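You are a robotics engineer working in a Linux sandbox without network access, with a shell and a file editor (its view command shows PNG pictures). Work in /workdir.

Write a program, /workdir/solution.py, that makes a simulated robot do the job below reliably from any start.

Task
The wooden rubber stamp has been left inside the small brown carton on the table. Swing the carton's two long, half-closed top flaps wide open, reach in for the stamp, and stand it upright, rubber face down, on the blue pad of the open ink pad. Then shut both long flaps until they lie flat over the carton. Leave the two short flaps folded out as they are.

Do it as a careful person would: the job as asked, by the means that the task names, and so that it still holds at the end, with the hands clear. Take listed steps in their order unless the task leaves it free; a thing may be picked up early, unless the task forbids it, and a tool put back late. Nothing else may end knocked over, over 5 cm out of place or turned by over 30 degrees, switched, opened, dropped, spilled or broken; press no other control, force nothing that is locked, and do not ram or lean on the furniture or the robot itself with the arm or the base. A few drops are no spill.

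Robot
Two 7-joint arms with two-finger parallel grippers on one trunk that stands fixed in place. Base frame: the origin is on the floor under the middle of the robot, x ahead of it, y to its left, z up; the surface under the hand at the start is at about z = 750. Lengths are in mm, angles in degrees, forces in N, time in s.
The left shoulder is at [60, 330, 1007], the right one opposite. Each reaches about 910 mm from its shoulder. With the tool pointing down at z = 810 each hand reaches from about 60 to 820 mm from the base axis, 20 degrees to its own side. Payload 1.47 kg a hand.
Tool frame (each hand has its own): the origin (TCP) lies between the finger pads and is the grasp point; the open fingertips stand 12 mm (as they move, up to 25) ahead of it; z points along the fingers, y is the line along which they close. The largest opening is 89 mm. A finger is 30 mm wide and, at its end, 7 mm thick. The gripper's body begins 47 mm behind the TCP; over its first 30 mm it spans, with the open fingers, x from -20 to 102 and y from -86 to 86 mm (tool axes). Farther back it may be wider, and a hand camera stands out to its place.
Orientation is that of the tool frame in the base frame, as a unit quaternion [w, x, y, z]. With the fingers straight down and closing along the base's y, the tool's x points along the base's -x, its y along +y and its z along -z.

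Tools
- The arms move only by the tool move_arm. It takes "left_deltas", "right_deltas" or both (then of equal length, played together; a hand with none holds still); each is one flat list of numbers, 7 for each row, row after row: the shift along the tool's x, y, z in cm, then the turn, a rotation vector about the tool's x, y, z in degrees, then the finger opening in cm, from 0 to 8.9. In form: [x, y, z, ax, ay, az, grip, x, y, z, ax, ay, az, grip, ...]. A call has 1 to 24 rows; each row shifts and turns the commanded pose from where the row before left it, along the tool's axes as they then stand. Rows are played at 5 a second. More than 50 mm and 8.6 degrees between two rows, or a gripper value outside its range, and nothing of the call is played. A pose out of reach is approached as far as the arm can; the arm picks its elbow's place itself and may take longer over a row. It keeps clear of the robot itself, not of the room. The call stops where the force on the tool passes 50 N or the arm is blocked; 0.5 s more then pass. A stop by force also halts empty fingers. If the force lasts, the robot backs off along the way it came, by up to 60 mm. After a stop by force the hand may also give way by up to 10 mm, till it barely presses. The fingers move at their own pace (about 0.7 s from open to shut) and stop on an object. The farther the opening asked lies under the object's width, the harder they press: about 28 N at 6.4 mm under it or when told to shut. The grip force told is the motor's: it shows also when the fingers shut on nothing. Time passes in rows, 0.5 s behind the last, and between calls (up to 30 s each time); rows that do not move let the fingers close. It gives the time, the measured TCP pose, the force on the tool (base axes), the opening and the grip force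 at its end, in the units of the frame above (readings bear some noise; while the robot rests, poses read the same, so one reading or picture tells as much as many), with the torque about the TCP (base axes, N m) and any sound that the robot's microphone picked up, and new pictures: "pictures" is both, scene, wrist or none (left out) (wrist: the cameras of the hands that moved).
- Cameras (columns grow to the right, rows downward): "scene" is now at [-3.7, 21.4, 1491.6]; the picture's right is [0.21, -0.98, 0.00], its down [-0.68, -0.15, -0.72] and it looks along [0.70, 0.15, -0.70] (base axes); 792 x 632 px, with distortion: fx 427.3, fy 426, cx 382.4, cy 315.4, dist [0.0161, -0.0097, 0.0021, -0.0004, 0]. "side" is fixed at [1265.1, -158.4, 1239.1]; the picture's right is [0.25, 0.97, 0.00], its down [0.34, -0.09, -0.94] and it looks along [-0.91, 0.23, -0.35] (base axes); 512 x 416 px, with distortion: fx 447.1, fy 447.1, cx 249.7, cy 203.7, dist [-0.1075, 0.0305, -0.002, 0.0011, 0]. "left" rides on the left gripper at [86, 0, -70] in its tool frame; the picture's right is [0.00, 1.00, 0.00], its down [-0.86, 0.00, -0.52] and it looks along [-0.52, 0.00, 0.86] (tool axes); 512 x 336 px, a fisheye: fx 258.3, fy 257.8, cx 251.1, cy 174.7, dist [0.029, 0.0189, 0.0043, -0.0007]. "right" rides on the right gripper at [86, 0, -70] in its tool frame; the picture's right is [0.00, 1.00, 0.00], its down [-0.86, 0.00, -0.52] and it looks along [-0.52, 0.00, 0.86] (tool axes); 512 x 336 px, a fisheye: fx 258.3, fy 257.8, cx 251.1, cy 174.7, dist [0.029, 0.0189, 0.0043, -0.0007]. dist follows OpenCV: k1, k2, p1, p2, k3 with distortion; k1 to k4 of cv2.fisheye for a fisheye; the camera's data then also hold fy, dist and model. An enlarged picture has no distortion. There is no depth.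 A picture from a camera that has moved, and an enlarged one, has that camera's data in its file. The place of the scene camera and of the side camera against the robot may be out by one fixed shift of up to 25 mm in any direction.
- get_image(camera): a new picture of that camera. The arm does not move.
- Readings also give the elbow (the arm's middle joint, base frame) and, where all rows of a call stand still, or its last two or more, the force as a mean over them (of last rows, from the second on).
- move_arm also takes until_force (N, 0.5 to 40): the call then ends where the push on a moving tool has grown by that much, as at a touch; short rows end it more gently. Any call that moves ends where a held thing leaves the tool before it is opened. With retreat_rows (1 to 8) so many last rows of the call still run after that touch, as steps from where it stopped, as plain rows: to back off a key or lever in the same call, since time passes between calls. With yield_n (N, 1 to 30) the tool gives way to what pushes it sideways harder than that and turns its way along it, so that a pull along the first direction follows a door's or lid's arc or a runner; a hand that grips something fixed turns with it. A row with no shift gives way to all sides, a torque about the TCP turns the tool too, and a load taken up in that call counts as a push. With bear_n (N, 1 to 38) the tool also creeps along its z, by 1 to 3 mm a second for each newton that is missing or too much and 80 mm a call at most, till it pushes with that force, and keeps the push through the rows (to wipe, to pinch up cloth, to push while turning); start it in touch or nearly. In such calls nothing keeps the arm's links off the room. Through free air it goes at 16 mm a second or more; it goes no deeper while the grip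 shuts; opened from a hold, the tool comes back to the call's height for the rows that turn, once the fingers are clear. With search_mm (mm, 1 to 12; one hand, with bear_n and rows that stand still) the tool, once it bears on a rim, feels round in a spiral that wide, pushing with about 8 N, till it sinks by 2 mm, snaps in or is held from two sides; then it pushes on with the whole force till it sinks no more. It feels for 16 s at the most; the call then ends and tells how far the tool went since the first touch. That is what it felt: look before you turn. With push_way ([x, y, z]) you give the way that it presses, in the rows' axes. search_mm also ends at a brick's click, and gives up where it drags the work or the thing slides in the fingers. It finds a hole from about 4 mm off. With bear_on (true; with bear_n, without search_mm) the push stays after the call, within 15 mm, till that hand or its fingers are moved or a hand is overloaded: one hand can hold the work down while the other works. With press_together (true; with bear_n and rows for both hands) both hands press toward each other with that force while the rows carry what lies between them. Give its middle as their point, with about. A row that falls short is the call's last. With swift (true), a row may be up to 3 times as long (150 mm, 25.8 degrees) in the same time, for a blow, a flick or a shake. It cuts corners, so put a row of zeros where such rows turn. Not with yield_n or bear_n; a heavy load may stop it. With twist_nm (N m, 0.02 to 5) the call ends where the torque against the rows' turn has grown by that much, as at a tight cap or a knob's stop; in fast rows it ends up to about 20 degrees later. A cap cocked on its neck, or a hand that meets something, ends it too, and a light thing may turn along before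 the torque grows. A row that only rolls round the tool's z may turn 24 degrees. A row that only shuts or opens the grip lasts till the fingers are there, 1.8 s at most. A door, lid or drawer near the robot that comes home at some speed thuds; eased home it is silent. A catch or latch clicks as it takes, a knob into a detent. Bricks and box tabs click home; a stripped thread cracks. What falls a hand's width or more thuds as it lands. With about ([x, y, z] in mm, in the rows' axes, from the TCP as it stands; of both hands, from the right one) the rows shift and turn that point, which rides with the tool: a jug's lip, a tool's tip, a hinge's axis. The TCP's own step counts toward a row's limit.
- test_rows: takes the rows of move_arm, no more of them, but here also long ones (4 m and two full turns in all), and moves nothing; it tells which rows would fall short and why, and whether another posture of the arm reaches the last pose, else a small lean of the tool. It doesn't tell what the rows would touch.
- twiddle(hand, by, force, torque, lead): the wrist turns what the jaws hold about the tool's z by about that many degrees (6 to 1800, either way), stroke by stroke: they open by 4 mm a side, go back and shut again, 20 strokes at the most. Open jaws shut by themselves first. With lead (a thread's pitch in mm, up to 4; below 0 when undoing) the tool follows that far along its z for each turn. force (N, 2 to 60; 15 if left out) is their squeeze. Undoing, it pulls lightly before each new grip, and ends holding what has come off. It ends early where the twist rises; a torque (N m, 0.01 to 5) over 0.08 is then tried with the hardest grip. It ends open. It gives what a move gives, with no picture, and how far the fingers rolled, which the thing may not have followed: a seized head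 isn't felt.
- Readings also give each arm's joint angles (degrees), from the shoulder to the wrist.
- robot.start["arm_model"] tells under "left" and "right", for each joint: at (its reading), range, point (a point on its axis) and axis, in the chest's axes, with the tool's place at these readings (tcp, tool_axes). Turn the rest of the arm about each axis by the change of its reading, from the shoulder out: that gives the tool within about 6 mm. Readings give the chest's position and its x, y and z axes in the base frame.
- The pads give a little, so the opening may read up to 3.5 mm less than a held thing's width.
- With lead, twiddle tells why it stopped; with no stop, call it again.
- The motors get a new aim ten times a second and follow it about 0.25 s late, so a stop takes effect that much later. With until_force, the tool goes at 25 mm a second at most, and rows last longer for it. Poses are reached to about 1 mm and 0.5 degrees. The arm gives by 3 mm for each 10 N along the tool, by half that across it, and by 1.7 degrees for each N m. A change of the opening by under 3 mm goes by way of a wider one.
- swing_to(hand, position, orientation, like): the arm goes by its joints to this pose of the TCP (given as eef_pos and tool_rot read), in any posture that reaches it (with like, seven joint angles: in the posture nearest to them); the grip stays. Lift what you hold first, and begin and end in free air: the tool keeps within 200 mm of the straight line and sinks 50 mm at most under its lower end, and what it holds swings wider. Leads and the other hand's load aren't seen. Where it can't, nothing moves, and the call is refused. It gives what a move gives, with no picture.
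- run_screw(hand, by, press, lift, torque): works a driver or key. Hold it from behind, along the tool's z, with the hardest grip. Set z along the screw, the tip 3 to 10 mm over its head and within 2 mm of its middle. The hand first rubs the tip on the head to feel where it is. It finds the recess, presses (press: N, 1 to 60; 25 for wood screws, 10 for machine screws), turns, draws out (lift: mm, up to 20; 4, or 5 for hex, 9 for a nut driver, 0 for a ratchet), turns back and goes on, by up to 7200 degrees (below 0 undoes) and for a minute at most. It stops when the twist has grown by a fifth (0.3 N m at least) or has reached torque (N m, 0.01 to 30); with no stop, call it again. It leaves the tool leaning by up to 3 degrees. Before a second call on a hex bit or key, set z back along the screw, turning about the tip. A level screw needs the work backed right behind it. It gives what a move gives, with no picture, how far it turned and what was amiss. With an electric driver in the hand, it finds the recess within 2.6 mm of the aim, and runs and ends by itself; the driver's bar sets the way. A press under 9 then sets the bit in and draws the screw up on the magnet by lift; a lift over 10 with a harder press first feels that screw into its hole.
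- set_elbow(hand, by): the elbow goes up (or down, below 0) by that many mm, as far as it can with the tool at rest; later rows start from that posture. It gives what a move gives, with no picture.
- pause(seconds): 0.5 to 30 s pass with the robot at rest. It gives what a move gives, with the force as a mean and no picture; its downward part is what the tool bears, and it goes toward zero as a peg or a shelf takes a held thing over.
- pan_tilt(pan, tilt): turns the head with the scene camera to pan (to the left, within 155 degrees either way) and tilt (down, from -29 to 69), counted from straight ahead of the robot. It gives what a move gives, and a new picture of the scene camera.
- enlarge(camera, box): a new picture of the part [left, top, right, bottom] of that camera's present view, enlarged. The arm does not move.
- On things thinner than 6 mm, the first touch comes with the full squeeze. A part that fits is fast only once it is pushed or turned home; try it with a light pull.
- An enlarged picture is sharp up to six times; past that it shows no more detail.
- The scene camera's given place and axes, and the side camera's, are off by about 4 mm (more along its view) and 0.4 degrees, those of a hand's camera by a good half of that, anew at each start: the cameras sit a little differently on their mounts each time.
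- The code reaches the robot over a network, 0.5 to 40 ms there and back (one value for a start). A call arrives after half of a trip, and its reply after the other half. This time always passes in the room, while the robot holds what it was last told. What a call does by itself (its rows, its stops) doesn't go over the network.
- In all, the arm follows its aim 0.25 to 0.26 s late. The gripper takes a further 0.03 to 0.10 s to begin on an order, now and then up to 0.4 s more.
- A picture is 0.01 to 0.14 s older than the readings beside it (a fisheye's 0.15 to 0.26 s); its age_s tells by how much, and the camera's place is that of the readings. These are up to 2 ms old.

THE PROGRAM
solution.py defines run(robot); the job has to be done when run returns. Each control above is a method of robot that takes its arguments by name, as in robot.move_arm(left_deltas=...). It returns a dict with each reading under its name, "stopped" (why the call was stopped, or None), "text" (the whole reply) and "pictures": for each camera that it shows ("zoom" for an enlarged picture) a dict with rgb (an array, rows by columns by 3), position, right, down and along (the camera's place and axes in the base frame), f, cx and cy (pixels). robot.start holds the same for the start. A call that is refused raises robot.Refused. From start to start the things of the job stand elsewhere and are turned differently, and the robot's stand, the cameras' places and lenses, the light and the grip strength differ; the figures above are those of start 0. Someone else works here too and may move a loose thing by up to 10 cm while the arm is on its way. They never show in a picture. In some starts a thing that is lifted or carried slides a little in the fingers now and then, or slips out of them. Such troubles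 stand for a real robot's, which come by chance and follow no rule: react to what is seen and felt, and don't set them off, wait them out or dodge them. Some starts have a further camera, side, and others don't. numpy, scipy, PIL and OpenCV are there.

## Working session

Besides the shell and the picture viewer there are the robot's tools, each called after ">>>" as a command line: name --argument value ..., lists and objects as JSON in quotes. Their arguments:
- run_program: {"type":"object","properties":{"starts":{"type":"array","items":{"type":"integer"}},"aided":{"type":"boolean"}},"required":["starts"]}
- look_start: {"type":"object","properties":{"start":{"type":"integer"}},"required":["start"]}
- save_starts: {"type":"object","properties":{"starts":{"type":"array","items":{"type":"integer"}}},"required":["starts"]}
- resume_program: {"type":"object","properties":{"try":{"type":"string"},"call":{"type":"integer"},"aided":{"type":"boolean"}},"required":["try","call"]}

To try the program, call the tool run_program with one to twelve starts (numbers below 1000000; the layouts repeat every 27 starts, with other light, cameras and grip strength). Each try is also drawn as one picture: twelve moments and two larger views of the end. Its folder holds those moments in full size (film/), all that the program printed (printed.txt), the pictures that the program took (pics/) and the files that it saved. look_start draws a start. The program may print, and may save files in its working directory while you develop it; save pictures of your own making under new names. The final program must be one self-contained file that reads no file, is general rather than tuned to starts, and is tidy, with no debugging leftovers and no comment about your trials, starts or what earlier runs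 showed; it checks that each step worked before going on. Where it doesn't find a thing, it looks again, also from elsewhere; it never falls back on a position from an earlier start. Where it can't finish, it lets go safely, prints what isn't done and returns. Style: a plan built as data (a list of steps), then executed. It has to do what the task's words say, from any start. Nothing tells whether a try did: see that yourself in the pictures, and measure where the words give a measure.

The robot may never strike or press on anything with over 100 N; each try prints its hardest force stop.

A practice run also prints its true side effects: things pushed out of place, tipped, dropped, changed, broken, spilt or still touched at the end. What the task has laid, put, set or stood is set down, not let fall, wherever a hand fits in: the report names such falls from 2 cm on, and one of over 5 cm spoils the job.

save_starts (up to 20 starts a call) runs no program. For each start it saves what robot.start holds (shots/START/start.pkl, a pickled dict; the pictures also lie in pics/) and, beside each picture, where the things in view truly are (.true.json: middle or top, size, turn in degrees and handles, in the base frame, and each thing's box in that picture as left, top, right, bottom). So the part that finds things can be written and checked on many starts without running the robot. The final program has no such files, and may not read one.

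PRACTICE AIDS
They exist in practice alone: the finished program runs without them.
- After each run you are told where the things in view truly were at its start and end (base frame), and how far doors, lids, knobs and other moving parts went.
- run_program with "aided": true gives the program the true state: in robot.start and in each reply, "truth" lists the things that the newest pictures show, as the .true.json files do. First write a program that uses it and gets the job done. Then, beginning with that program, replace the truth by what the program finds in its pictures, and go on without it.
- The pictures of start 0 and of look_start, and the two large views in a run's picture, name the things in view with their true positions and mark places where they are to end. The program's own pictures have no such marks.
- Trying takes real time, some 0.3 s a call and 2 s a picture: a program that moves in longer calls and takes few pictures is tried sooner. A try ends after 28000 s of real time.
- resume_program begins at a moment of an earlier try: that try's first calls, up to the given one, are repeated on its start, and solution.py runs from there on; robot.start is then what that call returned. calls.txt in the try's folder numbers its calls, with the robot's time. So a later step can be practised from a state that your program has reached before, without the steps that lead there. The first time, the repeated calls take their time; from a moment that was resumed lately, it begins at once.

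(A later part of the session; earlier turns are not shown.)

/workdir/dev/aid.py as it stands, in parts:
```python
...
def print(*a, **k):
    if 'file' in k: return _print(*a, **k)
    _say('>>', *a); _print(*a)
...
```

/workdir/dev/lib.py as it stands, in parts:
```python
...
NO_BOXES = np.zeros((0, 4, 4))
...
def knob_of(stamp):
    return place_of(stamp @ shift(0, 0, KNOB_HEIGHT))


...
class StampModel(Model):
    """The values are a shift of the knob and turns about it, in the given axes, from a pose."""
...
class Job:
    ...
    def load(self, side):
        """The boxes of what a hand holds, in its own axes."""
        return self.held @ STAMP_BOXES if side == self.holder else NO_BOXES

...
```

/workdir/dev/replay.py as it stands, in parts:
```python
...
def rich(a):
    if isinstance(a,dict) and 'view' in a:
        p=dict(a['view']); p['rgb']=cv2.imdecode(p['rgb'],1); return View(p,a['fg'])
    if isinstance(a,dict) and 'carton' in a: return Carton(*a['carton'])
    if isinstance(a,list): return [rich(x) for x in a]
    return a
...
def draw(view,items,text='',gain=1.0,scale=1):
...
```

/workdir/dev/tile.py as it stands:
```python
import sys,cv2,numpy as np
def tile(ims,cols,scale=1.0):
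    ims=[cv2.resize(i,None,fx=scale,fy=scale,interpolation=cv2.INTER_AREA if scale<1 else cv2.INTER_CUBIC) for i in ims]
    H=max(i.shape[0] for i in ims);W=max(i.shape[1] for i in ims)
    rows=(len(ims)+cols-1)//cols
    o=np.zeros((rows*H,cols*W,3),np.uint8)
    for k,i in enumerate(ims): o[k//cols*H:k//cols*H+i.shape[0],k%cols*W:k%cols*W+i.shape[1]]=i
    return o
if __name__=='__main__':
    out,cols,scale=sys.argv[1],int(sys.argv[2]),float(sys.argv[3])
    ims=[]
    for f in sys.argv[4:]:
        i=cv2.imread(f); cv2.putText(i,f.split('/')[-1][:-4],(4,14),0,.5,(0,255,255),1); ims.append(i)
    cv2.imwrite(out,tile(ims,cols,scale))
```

```bash
cd /workdir; export OMP_NUM_THREADS=1 OPENBLAS_NUM_THREADS=1; sed -n '/^  246 /,/== shut/p' runs/030_start9/log.txt | grep -E "knob|>>|MOVED|stamp " | sed -E 's/ J \[[^]]*\] e[0-9]+//; s/stopped in row [0-9]+ .left hand.: (.{12}).* knob/\1 knob/' | cut -c1-150; echo; grep -h "knob\[" runs/030_start{1,5,13,20,24}/log.txt | grep -v "tilt [0-3]$" | sed -E 's/ J \[[^]]*\] e[0-9]+//; s/stopped in row [0-9]+ .left hand.: (.{12}).* knob/\1 knob/' | cut -c1-130
```

```text
  track_stamp 57 err [-1.2  2.   1.5] [-2.3 -1.8 -5.3]  0.5s
  track_stamp 58 err [-1.8  2.1  1.5] [-2.7 -1.7 -5.1]  0.6s
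  251 673s move_ l [606 346 784] h-136 t21 w47.6 F0.7  knob[-4.9 -0.8 18.6] ax[-100.    5.   -3.] tilt 111
  252 674s move_ l [606 346 784] h-136 t21 w30.7 F0.6  knob[-4.3 -0.1 19.2] ax[-100.    2.   -2.] tilt 111
  253 676s move_ l [605 346 934] h-136 t21 w30.7 F0.7  knob[-4.   0.5 18.7] ax[-100.    5.   -3.] tilt 111
  254 680s move_ l [ 303  236 1090] h-136 t22 w30.7 F0.4  knob[-3.9  0.4 18.9] ax[-100.    6.   -3.] tilt 111
  255 684s swing l [ 498  300 1108] h0 t30 w30.7 F1.4  knob[-3.9 -0.1 19.1] ax[-100.    5.   -1.] tilt 119
  257 686s move_ l [532 262 938] h44 t21 w30.7 F0.6  knob[-4.2  0.2 18.6] ax[-100.    7.   -2.] tilt 111
  258 691s move_ l [533 260 834] h44 t22 w30.7 F1.3  knob[-4.2  0.  19.3] ax[-100.    4.    1.] tilt 111
  fit_held_stamp 59 err [ 0.6  0.8 -5.7] [-0.5  4.7 -2.4]  1.8s
  260 695s move_ l [529 260 800] h43 t25 w30.7 F1.0  knob[-4.4  0.1 18.3] ax[-100.    3.   -4.] tilt 114
  261 697s move_ l [531 258 784] h42 t26 w30.7 F0.7 the force on knob[-4.8 -0.1 18.8] ax[-100.    3.   -0.] tilt 115
  262 698s move_ l [530 258 784] h42 t26 w52.6 F0.4  knob[-4.4  0.5 19. ] ax[-99.   7. -10.] tilt 111
  find_stamp 60 err [ 1.8 -0.2  1.5] [-3.5 -1.7 -4.8] q0.43 1.9s
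  track_stamp 63 err [ 1.9 -0.   1.5] [-2.7 -1.7 -5.2]  0.4s
  track_stamp 64 err [ 2.8 -0.4  1.5] [-2.8 -1.7 -5.1]  0.6s
  277 752s move_ l [528 258 779] h27 t68 w47.6 F0.9  knob[-11.   -1.   11.1] ax[-66.  32. -68.] tilt 111
  278 753s move_ l [528 258 779] h27 t68 w30.2 F0.4  knob[-10.6   0.8  12.4] ax[-66.  35. -66.] tilt 111
>> stand the stamp on the ink pad: the stamp has slipped out
  find_stamp 65 err [0.9 0.5 0.9] [-1.4 -1.2 -1.2] q0.44 1.6s
  track_stamp 68 err [1.1 1.1 0.9] [-0.3 -1.2 -1.6]  0.3s
  track_stamp 69 err [ 1.8 -0.1  0.9] [-1.1 -1.2 -1.3]  0.6s
  295 811s move_ l [526 261 779] h22 t68 w47.7 F0.5  knob[-11.7  -0.3   9.1] ax[-67.  29. -69.] tilt 111
  296 813s move_ l [526 261 779] h22 t68 w29.6 F1.0  knob[-11.3   0.1  10.1] ax[-67.  29. -68.] tilt 111
>> stand the stamp on the ink pad: the stamp has slipped out
  find_stamp 70 err [ 0.1 -0.1 -1. ] [-1.  -1.8 -0. ] q0.46 1.8s
  track_stamp 73 err [ 4.7  1.4 -1. ] [-1.  -1.8 -0. ]  0.6s
  track_stamp 74 err [ 3.8  0.  -1. ] [-1.  -2.6 -0. ]  0.4s
  314 850s move_ l [549 229 783] h-147 t39 w48.3 F0.5  knob[10.8 -1.  13.3] ax[ 77.  -4. -63.] tilt 89
  315 851s move_ l [549 229 783] h-147 t39 w30.2 F0.6  knob[10.5 -0.2 13.7] ax[ 74.   1. -67.] tilt 89
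>> stand the stamp on the ink pad: the stamp has slipped out
  find_stamp 75 err [-1.6  0.7 -1. ] [ 1.  -1.7  0. ] q0.37 1.5s
  track_stamp 77 err [-2.8 -1.2 -1. ] [ 1.  -1.5  0. ]  0.5s
  track_stamp 78 err [-2.8 -1.2 -1. ] [ 1.  -1.5  0. ]  0.3s
  327 880s move_ l [571 222 784] h12 t29 w48.3 F0.7  knob[ 9.4  1.6 15.6] ax[ 87.   3. -49.] tilt 89
  328 882s move_ l [571 222 784] h13 t29 w30.5 F0.8  knob[ 8.8  0.5 16.1] ax[ 85.   2. -53.] tilt 89
  329 884s move_ l [572 224 933] h13 t28 w30.5 F1.1  knob[ 8.8 -0.2 16.9] ax[ 88.  -3. -48.] tilt 89
  331 888s move_ l [722 137 977] h-27 t59 w30.7 F0.8  knob[ 8.9 -0.1 16. ] ax[ 82. -13. -56.] tilt 8
  332 893s move_ l [723 138 871] h-27 t60 w30.7 F2.2  knob[ 8.4 -0.4 16. ] ax[ 81. -17. -57.] tilt 12
  fit_held_stamp 79 err [ 3.4  7.1 -8. ] [-4.   9.3  2.9]  1.6s
  334 897s move_ l [719 142 843] h-29 t58 w30.7 F1.4  knob[ 7.9 -0.1 15.4] ax[ 78. -19. -59.] tilt 10
  335 900s move_ l [720 141 825] h-29 t58 w30.7 F0.8 the force on knob[ 9.1 -0.3 15.8] ax[ 83. -17. -53.] tilt 10
  336 901s move_ l [719 140 826] h-29 t58 w51.9 F1.6  knob[ 5.4  8.3 19.6] ax[ 86.  -1. -52.] tilt 0
  find_stamp 81 err [-1.   1.3  0. ] [0.  0.  0.3] q0.33 4.2s
  find_stamp 82 err [-0.7  1.   0. ] [0. 0. 0.] q0.43 2.7s

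  414 730s move_ l [577 313 781] h39 t58 w48.4 F0.8  knob[-11.4   2.7  11.8] ax[-78.  -2. -63.] tilt 109
  415 731s move_ l [577 313 781] h39 t58 w30.5 F1.1  knob[-11.2   0.6  12.4] ax[-78.  -2. -63.] tilt 109
  416 734s move_ l [578 314 930] h39 t59 w30.5 F1.1  knob[-10.7  -0.6  12.3] ax[-78.  -6. -62.] tilt 109
  417 737s move_ l [ 534  435 1194] h39 t59 w30.5 F1.1  knob[-11.   -0.5  11.9] ax[-77.  -8. -63.] tilt 109
  418 739s swing l [ 497  300 1108] h0 t31 w30.5 F1.1  knob[-11.    0.1  12.5] ax[-77.  -5. -64.] tilt 81
  420 743s move_ l [618 383 979] h58 t30 w30.5 F0.8  knob[-11.2  -0.1  12.3] ax[-78.  -2. -63.] tilt 20
  421 748s move_ l [620 382 875] h59 t30 w30.5 F1.0  knob[-10.9   0.3  12.5] ax[-78.  -2. -63.] tilt 20
  423 752s move_ l [618 383 842] h79 t33 w30.5 F1.4  knob[-11.2   0.3  12. ] ax[-75.  -3. -67.] tilt 17
  424 754s move_ l [619 382 826] h80 t33 w30.5 F0.6 the force on knob[-11.2   0.4  12.3] ax[-79.  -1. -62.] tilt 16
  425 755s move_ l [619 382 826] h80 t33 w51.5 F1.1  knob[-2.1 -1.5  7.5] ax[-64.  -6. -76.] tilt 5
  677 1193s move_ l [612 380 825] h32 t30 w48.2 F0.8  knob[-0.9  3.7  3.7] ax[ 42.   6. -91.] tilt 5
  129 255s move_ r [591 -91 789] h-24 t12 w48.1 F1.2  knob[-1.7 -1.1 19.2] ax[-94.  30.  14.] tilt 89
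  130 256s move_ r [591 -91 789] h-24 t12 w30.2 F0.9  knob[-1.2  0.8 19.7] ax[-93.  34.  14.] tilt 89
  131 259s move_ r [587 -93 938] h-23 t12 w30.2 F1.0  knob[-0.6  0.  20. ] ax[-92.  33.  19.] tilt 89
  135 263s move_ r [372 -28 939] h15 t12 w30.2 F0.9  knob[-0.1 -0.  20.1] ax[-93.  31.  18.] tilt 89
  136 268s move_ r [373 -28 834] h15 t12 w30.2 F0.5  knob[-0.7  0.3 20. ] ax[-93.  31.  18.] tilt 89
  138 271s move_ r [372 -27 798] h13 t12 w30.2 F0.6  knob[-0.7  0.4 19.6] ax[-94.  30.  17.] tilt 90
  139 273s move_ r [372 -28 785] h14 t12 w30.2 F0.8 stopped in row 6 (right hand): the force on the tool changed by as much as was
  140 274s move_ r [371 -28 785] h14 t12 w52.0 F0.5  knob[-0.2  0.2 19.2] ax[-95.  30.  11.] tilt 89
  161 318s move_ l [366 -34 783] h-132 t38 w47.9 F1.1  knob[ 7.4 -2.3 16.2] ax[ 75.   3. -66.] tilt 89
  162 319s move_ l [366 -34 783] h-132 t38 w30.7 F1.9  knob[ 6.9 -0.3 16.8] ax[ 75.   3. -66.] tilt 89
  177 354s move_ l [354 -44 784] h-138 t39 w48.0 F1.0  knob[10.  -3.1 14.7] ax[ 78.  -2. -63.] tilt 89
  178 355s move_ l [354 -44 784] h-138 t39 w30.6 F0.5  knob[ 9.6 -0.8 15.6] ax[ 74.   1. -67.] tilt 89
  179 358s move_ l [352 -47 934] h-137 t39 w30.6 F0.5  knob[ 9.6  0.6 15.8] ax[ 78.   5. -63.] tilt 89
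  181 363s move_ l [644 298 976] h0 t49 w30.7 F2.8  knob[ 9.3 -0.6 15.7] ax[ 76.  10. -64.] tilt 6
  182 364s move_ l [645 298 982] h1 t50 w30.7 F3.7  knob[ 9.2 -0.1 15.3] ax[ 74.  10. -67.] tilt 6
  183 369s move_ l [642 298 869] h1 t49 w30.7 F0.5  knob[ 9.1 -0.4 15.4] ax[ 76.  11. -65.] tilt 6
  185 373s move_ l [644 299 977] h0 t50 w30.7 F1.3  knob[ 9.3 -0.1 15.6] ax[ 76.  11. -64.] tilt 6
  186 376s move_ l [ 559  300 1162] h0 t50 w30.7 F0.8  knob[ 8.9  0.4 16.1] ax[ 76.  11. -64.] tilt 6
  187 377s swing l [ 497  300 1108] h0 t31 w30.7 F0.6  knob[ 9.1  0.1 16.1] ax[ 74.  15. -65.] tilt 21
  189 379s move_ l [623 297 950] h0 t30 w30.7 F1.1  knob[ 9.2 -0.  16.2] ax[ 77.  14. -62.] tilt 21
  192 382s move_ l [644 297 978] h2 t52 w30.7 F1.0  knob[ 8.8  0.1 16. ] ax[ 74.  18. -65.] tilt 8
  193 387s move_ l [644 298 873] h1 t52 w30.7 F0.9  knob[ 8.6 -0.2 16.1] ax[ 74.  18. -64.] tilt 8
  195 390s move_ l [644 298 843] h2 t52 w30.7 F0.4  knob[ 8.3 -0.1 16.3] ax[ 75.  15. -64.] tilt 7
  196 392s move_ l [643 298 826] h2 t52 w30.7 F1.3 the force on knob[ 8.7  0.3 16.7] ax[ 78.  20. -60.] tilt 7
  72 117s move_ l [ 601 -129  980] h-57 t40 w30.4 F0.9  knob[-0.9 -0.3  6.9] ax[ 28.  -2. -96.] tilt 25
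  89 171s move_ r [ 536 -143  786] h8 t10 w47.5 F0.8  knob[-0.3 -2.2 16.4] ax[-98.   1.  19.] tilt 89
  90 173s move_ r [ 536 -142  786] h7 t10 w31.4 F2.6  knob[ 0.2  0.3 16.6] ax[-99.   1.  14.] tilt 89
  91 175s move_ r [ 533 -141  935] h8 t11 w31.4 F0.9  knob[ 1.1  0.5 16.8] ax[-98.   6.  19.] tilt 89
  95 181s move_ r [444 140 937] h0 t11 w31.4 F0.5  knob[ 0.9  0.5 17.2] ax[-98.   5.  20.] tilt 89
  96 186s move_ r [446 142 830] h0 t10 w31.4 F1.0  knob[ 1.2  0.5 16.6] ax[-98.   5.  19.] tilt 89
  98 189s move_ r [443 142 801] h0 t8 w31.4 F1.2  knob[ 1.1 -0.4 16.9] ax[-98.   0.  19.] tilt 92
  99 192s move_ r [444 140 783] h0 t8 w31.4 F0.6 stopped in row 9 (right hand): the force on the tool changed by as much as was as
  100 193s move_ r [444 140 782] h0 t8 w51.8 F0.9  knob[ 0.9  0.4 16.5] ax[-99.   6.   9.] tilt 89
  114 223s move_ l [440 140 783] h17 t43 w48.1 F1.6  knob[-10.    0.6  14.4] ax[-66. -25. -71.] tilt 89
  115 225s move_ l [440 140 783] h17 t43 w30.2 F0.8  knob[-9.7 -0.3 14.7] ax[-65. -30. -70.] tilt 89
  116 227s move_ l [440 138 934] h17 t44 w30.2 F1.6  knob[-9.2 -0.2 15. ] ax[-65. -30. -70.] tilt 89
  117 260s move_ l [ 533  352 1142] h17 t44 w30.2 F0.7  knob[-9.8 -0.1 14.9] ax[-68. -30. -67.] tilt 89
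  118 262s swing l [ 497  300 1108] h0 t30 w30.2 F0.8  knob[-9.5  0.1 15.6] ax[-69. -31. -65.] tilt 77
  72 120s move_ l [505 102 995] h-37 t35 w30.7 F0.8  knob[ 1.3 -0.3  5.8] ax[ 29.  -1. -96.] tilt 20
  109 226s move_ r [497  32 785] h-21 t20 w48.3 F0.7  knob[-2.4  5.2 19.1] ax[93.  3. 35.] tilt 89
  110 227s move_ r [497  32 785] h-21 t20 w31.2 F0.4  knob[-3.3  0.2 18.9] ax[95. -8. 31.] tilt 89
  111 230s move_ r [495  26 934] h-21 t21 w31.2 F1.0  knob[-3.8 -0.4 19. ] ax[93. -8. 36.] tilt 89
  113 234s move_ r [ 547 -448  939] h-1 t21 w31.2 F1.0  knob[-3.8  0.3 18.6] ax[95. -3. 31.] tilt 89
  114 239s move_ r [ 543 -448  833] h0 t20 w31.2 F0.8  knob[-3.6 -0.2 18.7] ax[95. -7. 30.] tilt 89
  116 243s move_ r [ 545 -450  800] h-2 t22 w31.2 F0.8  knob[-3.9 -0.3 18.9] ax[94. -9. 33.] tilt 87
  117 245s move_ r [ 545 -448  785] h-2 t22 w31.2 F1.1 stopped in row 8 (right hand): the force on the tool changed by as much as 
  118 246s move_ r [ 545 -448  785] h-2 t22 w51.3 F0.8  knob[-3.6 -0.5 18.8] ax[94. -9. 34.] tilt 89
  137 284s move_ r [ 550 -445  784] h2 t28 w47.7 F0.9  knob[ 8.   3.  15.9] ax[ 85.  -2. -53.] tilt 89
  138 285s move_ r [ 550 -445  784] h0 t29 w31.1 F1.3  knob[ 7.3  0.3 16.7] ax[ 85.  -2. -53.] tilt 89
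  139 288s move_ r [ 550 -445  932] h2 t29 w31.1 F0.9  knob[ 7.3 -0.  17.1] ax[ 87.  -8. -49.] tilt 89
  148 308s move_ r [464 167 838] h-10 t63 w31.1 F0.7  knob[ 7.2  0.1 16.6] ax[ 86.  -7. -50.] tilt 4
```

```bash
cd /workdir; export OMP_NUM_THREADS=1 OPENBLAS_NUM_THREADS=1; grep -E "^  (8[2-6]|9[7-9]|10[01]|19[3-7]|23[3-7]|27[3-9]|28[01]|29[3-8]|31[0-7]) " runs/030_start9/log.txt | sed -E 's/ J \[[^]]*\] e[0-9]+//; s/stopped in row ([0-9]+) .left hand.: (.{12}).*( knob|$)/row \1 \2 \3/' | cut -c1-150; python3 - <<'E'
import sys; sys.path.insert(0,'dev')
from replay import *
ev=pickle.load(open('runs/030_start9/ev.pkl','rb'))['ev']
ims=[]
for k in (13,14,42,53,64,74):
    e=ev[k]; a=rich(e['args']); v=a[0]; r=e['result']
    im=draw(v,[(StampModel(r),np.zeros(6),(0,255,0),NO_BOXES)],'%d n%d'%(k,e['n']))
    ims.append(cv2.resize(im,(480,400)))
cv2.imwrite('dev/t.png',tile(ims,3))
E
```

```text
  82 184s move_ l [476 318 804] h-55 t18 w47.6 F1.5 
  84 187s move_ l [449 361 782] h-55 t18 w47.6 F0.8  knob[ 6.5  2.1 15.1] ax[ 90.  30. -31.] tilt 89
  85 189s move_ l [449 361 782] h-55 t18 w30.5 F0.6  knob[ 6.2  0.7 15.3] ax[ 90.  25. -36.] tilt 89
  86 192s move_ l [514 269 874] h-55 t18 w0.0 F0.5 row 11 the held thi 
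  97 238s move_ l [511 273 784] h-41 t18 w48.6 F0.4  knob[ 6.6  3.5 16.8] ax[ 92.  25. -32.] tilt 89
  98 240s move_ l [511 273 784] h-41 t18 w30.3 F0.9  knob[ 6.  -0.2 17.8] ax[ 92.  18. -35.] tilt 89
  99 242s move_ l [511 270 935] h-40 t19 w30.3 F0.4  knob[ 6.4 -0.  17.5] ax[ 93.  21. -31.] tilt 89
  101 246s move_ l [547 282 956] h-110 t59 w0.1 F1.5 row 17 the held thi 
  193 482s move_ l [605 148 826] h-45 t5 w48.3 F0.4 
  195 485s move_ l [607 146 784] h-44 t4 w48.3 F3.6  knob[ 2.5  0.3 19.1] ax[90. 29. 31.] tilt 111
  196 486s move_ l [608 146 786] h-44 t4 w29.9 F4.9  knob[ 2.   0.2 20.5] ax[92. 25. 31.] tilt 111
  197 488s move_ l [607 146 886] h-44 t5 w0.4 F1.9 row 7 the held thi 
  233 611s move_ l [562 299 826] h44 t41 w48.2 F1.1 
  235 614s move_ l [558 298 784] h37 t42 w48.2 F1.3  knob[14.2  0.7 12.1] ax[ 93.   0. -38.] tilt 111
  236 616s move_ l [558 298 784] h37 t42 w31.0 F0.2  knob[13.7  0.1 12.7] ax[ 93.  -3. -36.] tilt 111
  237 618s move_ l [562 302 898] h43 t42 w0.3 F1.3 row 8 the held thi 
  273 744s move_ l [528 263 931] h27 t68 w47.6 F0.7 
  275 749s move_ l [530 261 824] h27 t68 w47.6 F1.0 
  277 752s move_ l [528 258 779] h27 t68 w47.6 F0.9  knob[-11.   -1.   11.1] ax[-66.  32. -68.] tilt 111
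  278 753s move_ l [528 258 779] h27 t68 w30.2 F0.4  knob[-10.6   0.8  12.4] ax[-66.  35. -66.] tilt 111
  279 755s move_ l [529 261 871] h26 t68 w0.0 F0.4 row 7 the held thi 
  280 759s move_ l [ 580  392 1229] h26 t68 w0.0 F1.4 
  281 761s swing l [ 497  300 1109] h0 t31 w0.0 F0.4 
  293 808s move_ l [526 262 824] h23 t69 w47.7 F1.0 
  295 811s move_ l [526 261 779] h22 t68 w47.7 F0.5  knob[-11.7  -0.3   9.1] ax[-67.  29. -69.] tilt 111
  296 813s move_ l [526 261 779] h22 t68 w29.6 F1.0  knob[-11.3   0.1  10.1] ax[-67.  29. -68.] tilt 111
  297 815s move_ l [525 262 886] h23 t69 w0.1 F0.7 row 8 the held thi 
  298 818s move_ l [ 587  381 1233] h23 t68 w0.1 F0.6 
  310 842s move_ l [546 228 932] h-149 t38 w48.3 F0.4 
  312 847s move_ l [546 226 829] h-149 t38 w48.3 F1.0 
  314 850s move_ l [549 229 783] h-147 t39 w48.3 F0.5  knob[10.8 -1.  13.3] ax[ 77.  -4. -63.] tilt 89
  315 851s move_ l [549 229 783] h-147 t39 w30.2 F0.6  knob[10.5 -0.2 13.7] ax[ 74.   1. -67.] tilt 89
  316 854s move_ l [546 227 926] h-147 t39 w0.0 F0.8 row 10 the held thi 
```

View /workdir/dev/t.png

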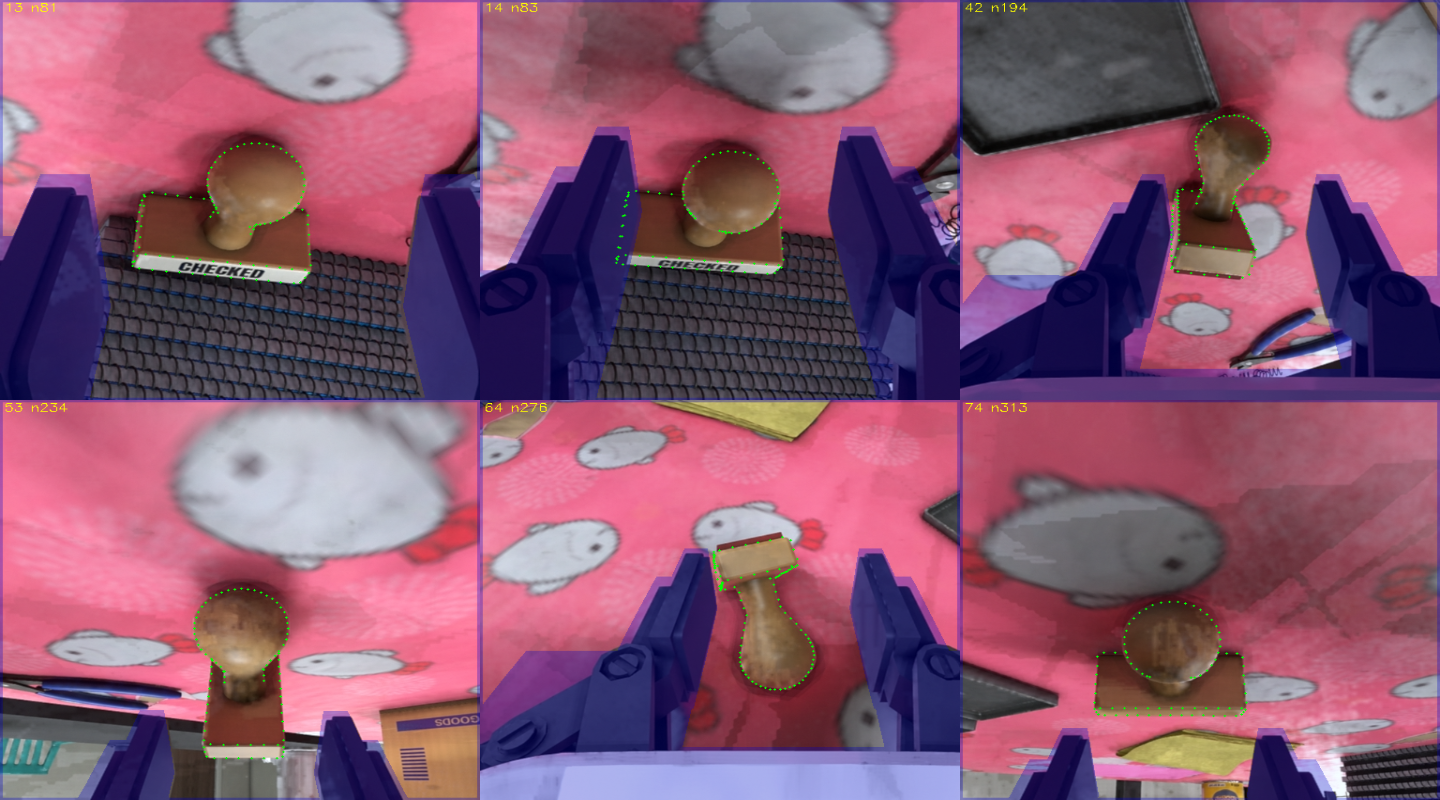

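```bash
cd /workdir; export OMP_NUM_THREADS=1 OPENBLAS_NUM_THREADS=1; sed -n '/INJECT/,/== shut/p' runs/030_start5/log.txt | grep -E "INJECT|MOVED|>>|find_stamp|track" | awk '/find_stamp/{ if (match($0,/q0\.[0-9]+/)) { q=substr($0,RSTART+1,4); if (q>0.21) print; else n++ } next } {print}' | cut -c1-130; python3 - <<'E'
import sys; sys.path.insert(0,'dev')
from replay import *
ev=pickle.load(open('runs/030_start5/ev.pkl','rb'))['ev']
ims=[]
for k,e in enumerate(ev):
    if e['fn']=='find_stamp' and e['n']>70:
        a=rich(e['args']); t=e['truth']
        if np.abs(knob_of(t)-a[1])[:2].max()<a[2] and len(ims)<6 and (len(ims)<3 or e['n']>400):
            r=e['result']; print(k,e['n'],e['raw']['rubber stamp'])
            im=draw(a[0],[(StampModel(r),np.zeros(6),(0,255,0),NO_BOXES)] if r is not None else [],'%d n%d'%(k,e['n']))
            ims.append(cv2.resize(im,(480,400)))
cv2.imwrite('dev/t.png',tile(ims,3))
E
```

```text
INJECT drop at [623 249 981] h36 t29
>> stand the stamp on the ink pad: injected drop
  find_stamp 11 err [54.7  4.2  1.6] [-22.9 -20.1  77.8] q0.25 2.9s
  find_stamp 12 err [-3.2 -7.   1.6] [-67.9 -66.5  32.5] q0.22 2.7s
  find_stamp 14 err [ -9.   16.  -19.2] [ 20.9 -16.5  -2.3] q0.22 2.9s
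  find_stamp 20 err [ 10.2 -13.7   1.6] [-17.4  14.2 -80.6] q0.23 2.8s
  find_stamp 21 err [9.9 6.1 1.6] [-55.3 -53.4  48.3] q0.24 2.3s
  find_stamp 22 err [  3.    6.9 -19.2] [21.  -0.6  0.3] q0.27 2.6s
  find_stamp 23 err [ 13.2 -28.1  15.6] [-59.9  57.2 -42.6] q0.26 3.0s
  find_stamp 24 err [-2.6 -3.6  1.6] [-65.1 -63.5  36.3] q0.25 2.4s
  find_stamp 25 err [  2.1   7.  -19.2] [21.  -1.2  0.2] q0.28 2.9s
  find_stamp 28 err [ -69.6 -132.2    1.6] [-75.  -73.8  22.1] q0.31 3.3s
  find_stamp 31 err [ 163.9 -195.1    1.6] [-38.6  35.6 -64.6] q0.27 3.5s
  find_stamp 34 err [ -91.6 -386.4  126.6] [-48.8 -50.   41.3] q0.28 4.6s
  find_stamp 36 err [ -75.7 -485.3  123.8] [-35.8  48.2 -61.8] q0.23 3.2s
  find_stamp 37 err [  78.4 -547.4  144.7] [-77.3 -93.   -2.8] q0.22 5.3s
  find_stamp 39 err [-106.  -430.1    5.6] [-54.9 -53.   48.8] q0.27 3.6s
  find_stamp 40 err [ -84.2 -529.5    5.6] [-82.8  80.8  -9.3] q0.29 4.3s
  find_stamp 41 err [-160.8 -479.9  138.8] [-84.9 -78.9  -7.4] q0.27 3.9s
  find_stamp 42 err [ -27.5 -454.1  128.3] [-24.2  26.  -63.5] q0.24 5.8s
  find_stamp 43 err [ -57.9 -479.8  120.7] [-23.2  34.8 -74.8] q0.23 3.5s
  find_stamp 45 err [-187.9 -325.5  107.3] [114.8  34.3 -28.6] q0.28 5.6s
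  find_stamp 46 err [-160.2 -395.3    1.6] [-82.3  80.2 -10.2] q0.32 2.7s
  find_stamp 49 err [ -37.7 -318.1  128.3] [-34.8  26.4 -80.7] q0.24 4.6s
  find_stamp 51 err [ -26.7 -292.5  132.8] [-34.2  25.7 -81.2] q0.22 3.2s
  find_stamp 52 err [  76.4 -290.8  133.1] [-97.3 -80.5   2.1] q0.22 4.6s
  find_stamp 54 err [  86.3 -313.   129.2] [-97.7 -80.8   1.5] q0.26 4.6s
  find_stamp 64 err [-322.  -582.1    1.6] [-44.9  41.9 -58.8] q0.26 2.2s
  find_stamp 68 err [249.1  51.5   1.6] [-81.2  79.1 -12.1] q0.24 2.0s
  find_stamp 79 err [-368.2 -399.1    1.6] [-101.3  100.3   33.3] q0.25 2.3s
  find_stamp 80 err [-405.5 -411.2    1.6] [-78.4 -77.4  16.5] q0.23 1.8s
  find_stamp 84 err [-254.6 -273.4    1.6] [-92.6  91.   10.3] q0.23 2.3s
  find_stamp 86 err [-286.2 -436.5    1.6] [-99.3 -99.8 -29.5] q0.23 3.4s
  find_stamp 87 err [-277.3 -633.4    1.6] [-95.   93.5  15.9] q0.24 3.0s
  find_stamp 88 err [-264.9 -640.1    1.6] [-91.7  90.1   8.4] q0.23 1.6s
  find_stamp 90 err [-216.7  139.1    1.6] [-76.4  74.1 -20.1] q0.23 2.6s
  find_stamp 92 err [-245.9  151.7    1.6] [-79.9  77.7 -14.3] q0.24 1.8s
  find_stamp 96 err [-254.9 -281.4    1.6] [-92.5  90.9  10.1] q0.22 2.4s
  find_stamp 98 err [-250.7  153.5    1.6] [-80.2  78.  -13.8] q0.22 2.6s
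>> stand the stamp on the ink pad: the stamp isn't seen
  find_stamp 100 err [  1.7   7.9 -19.2] [21.  -2.2  0.1] q0.27 2.5s
  find_stamp 101 err [9.6 6.4 1.6] [-54.8 -52.8  49. ] q0.25 2.3s
  find_stamp 102 err [  2.1   6.9 -19.2] [21.  -1.   0.3] q0.27 2.8s
  track_stamp 104 err [  2.3   8.2 -19.2] [21.  -1.8  0.1]  0.6s
  track_stamp 105 err [  0.9   6.6 -19.2] [21.  -1.7  0.2]  0.6s
  find_stamp 109 err [-1.8 -1.7 -1.3] [ 6.4 -0.  -2.7] q0.27 2.9s
  find_stamp 113 err [-1.3 -0.2 -1.3] [ 6.4 -0.2  0.8] q0.22 3.0s
  find_stamp 114 err [-45.9  34.7  34.5] [ -22.7 -108.   -24.2] q0.22 2.9s
  find_stamp 119 err [ -62.8 -166.    20.5] [   0.  -111.7   -9. ] q0.30 3.0s
  find_stamp 122 err [ 169.8 -230.1   20.5] [ -8.6 110.4  14.8] q0.26 3.3s
  find_stamp 124 err [ 120.6 -274.5   -0.3] [93.4 19.6 22.6] q0.23 3.0s
  find_stamp 127 err [-324.6 -120.    20.5] [-46.3 100.   39.4] q0.25 2.3s
  find_stamp 132 err [-343.6 -275.8   20.5] [  22.  -112.     5.9] q0.22 2.5s
  find_stamp 136 err [-147.1 -357.7  146.5] [  24.9 -113.    22.1] q0.22 5.8s
  find_stamp 138 err [ -32.3 -354.8  147.1] [-26.1 106.3  12.6] q0.25 4.5s
  find_stamp 141 err [107.7 176.8  20.5] [  -8.5 -110.8  -14.8] q0.26 2.0s
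  find_stamp 145 err [131.6 195.9  20.5] [ -43.  -101.6  -37.5] q0.22 2.2s
  find_stamp 146 err [ -7.2 165.   20.5] [ -15.8 -109.5  -19.7] q0.22 2.1s
  find_stamp 151 err [-250.    94.    20.5] [-50.3 -98.5 -42.2] q0.22 2.7s
  find_stamp 152 err [-233.6   54.8   20.5] [ 48.3 107.4 -23.9] q0.22 2.5s
  find_stamp 155 err [-245.2  146.    20.5] [ 61.9 103.2 -33.4] q0.24 2.6s
  find_stamp 157 err [-218.4  111.9   20.5] [ 61.7 103.3 -33.3] q0.26 2.3s
  find_stamp 158 err [-248.2   81.7   20.5] [ -45.4 -100.6  -39. ] q0.25 2.3s
  find_stamp 161 err [-356.2 -334.8  -15.3] [ 5.8 -3.3 55.8] q0.24 2.4s
  find_stamp 163 err [-453.8 -358.5   20.5] [  26.3 -111.6    8.8] q0.30 1.9s
  find_stamp 164 err [-221.4  -83.    20.5] [-71.7 -86.9 -55.8] q0.22 2.5s
  find_stamp 166 err [-451.8 -373.3   20.5] [  28.1 -111.4   10.1] q0.25 2.6s
  find_stamp 169 err [-259.4  301.1   20.5] [ 66.7 101.4 -36.8] q0.25 2.3s
  find_stamp 171 err [-287.8  345.9   -0.3] [ 83.7 -48.7 -55.1] q0.25 1.8s
>> stand the stamp on the ink pad: the stamp isn't seen
  find_stamp 174 err [-2.4 -2.1 -1.3] [ 6.4 -0.  -3. ] q0.28 3.1s
  find_stamp 175 err [-2.3 -1.6 -1.3] [ 6.4 -0.  -2.5] q0.24 2.5s
  track_stamp 177 err [-0.3  1.3 -0.9] [-0.2  2.3  0.9]  2.0s
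  track_stamp 178 err [-2.4 -1.8 -1.3] [ 6.4 -0.4  4.6]  0.6s
  find_stamp 181 err [0.2 3.7 0. ] [ 0.  0. -0.] q0.44 2.7s
11 77 {'name': 'rubber stamp', 'centre': [597.0, 326.0, 772.0], 'size': [62.0, 32.0, 72.0], 'yaw': 130.0, 'tilt': 109, 'foot_top_z': [745.0, 799.0], 'handles': [[582.0, 314.0, 765.0]], 'n': 77}
14 86 {'name': 'rubber stamp', 'centre': [597.0, 326.0, 772.0], 'size': [62.0, 32.0, 72.0], 'yaw': 130.0, 'tilt': 109, 'foot_top_z': [745.0, 799.0], 'handles': [[582.0, 314.0, 765.0]], 'n': 86}
20 113 {'name': 'rubber stamp', 'centre': [597.0, 326.0, 772.0], 'size': [62.0, 32.0, 72.0], 'yaw': 130.0, 'tilt': 109, 'foot_top_z': [745.0, 799.0], 'handles': [[582.0, 314.0, 765.0]], 'n': 113}
100 401 {'name': 'rubber stamp', 'centre': [597.0, 326.0, 772.0], 'size': [62.0, 32.0, 72.0], 'yaw': 130.0, 'tilt': 109, 'foot_top_z': [745.0, 799.0], 'handles': [[582.0, 314.0, 765.0]], 'n': 401}
101 404 {'name': 'rubber stamp', 'centre': [597.0, 326.0, 772.0], 'size': [62.0, 32.0, 72.0], 'yaw': 130.0, 'tilt': 109, 'foot_top_z': [745.0, 799.0], 'handles': [[582.0, 314.0, 765.0]], 'n': 404}
102 407 {'name': 'rubber stamp', 'centre': [597.0, 326.0, 772.0], 'size': [62.0, 32.0, 72.0], 'yaw': 130.0, 'tilt': 109, 'foot_top_z': [745.0, 799.0], 'handles': [[582.0, 314.0, 765.0]], 'n': 407}
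```

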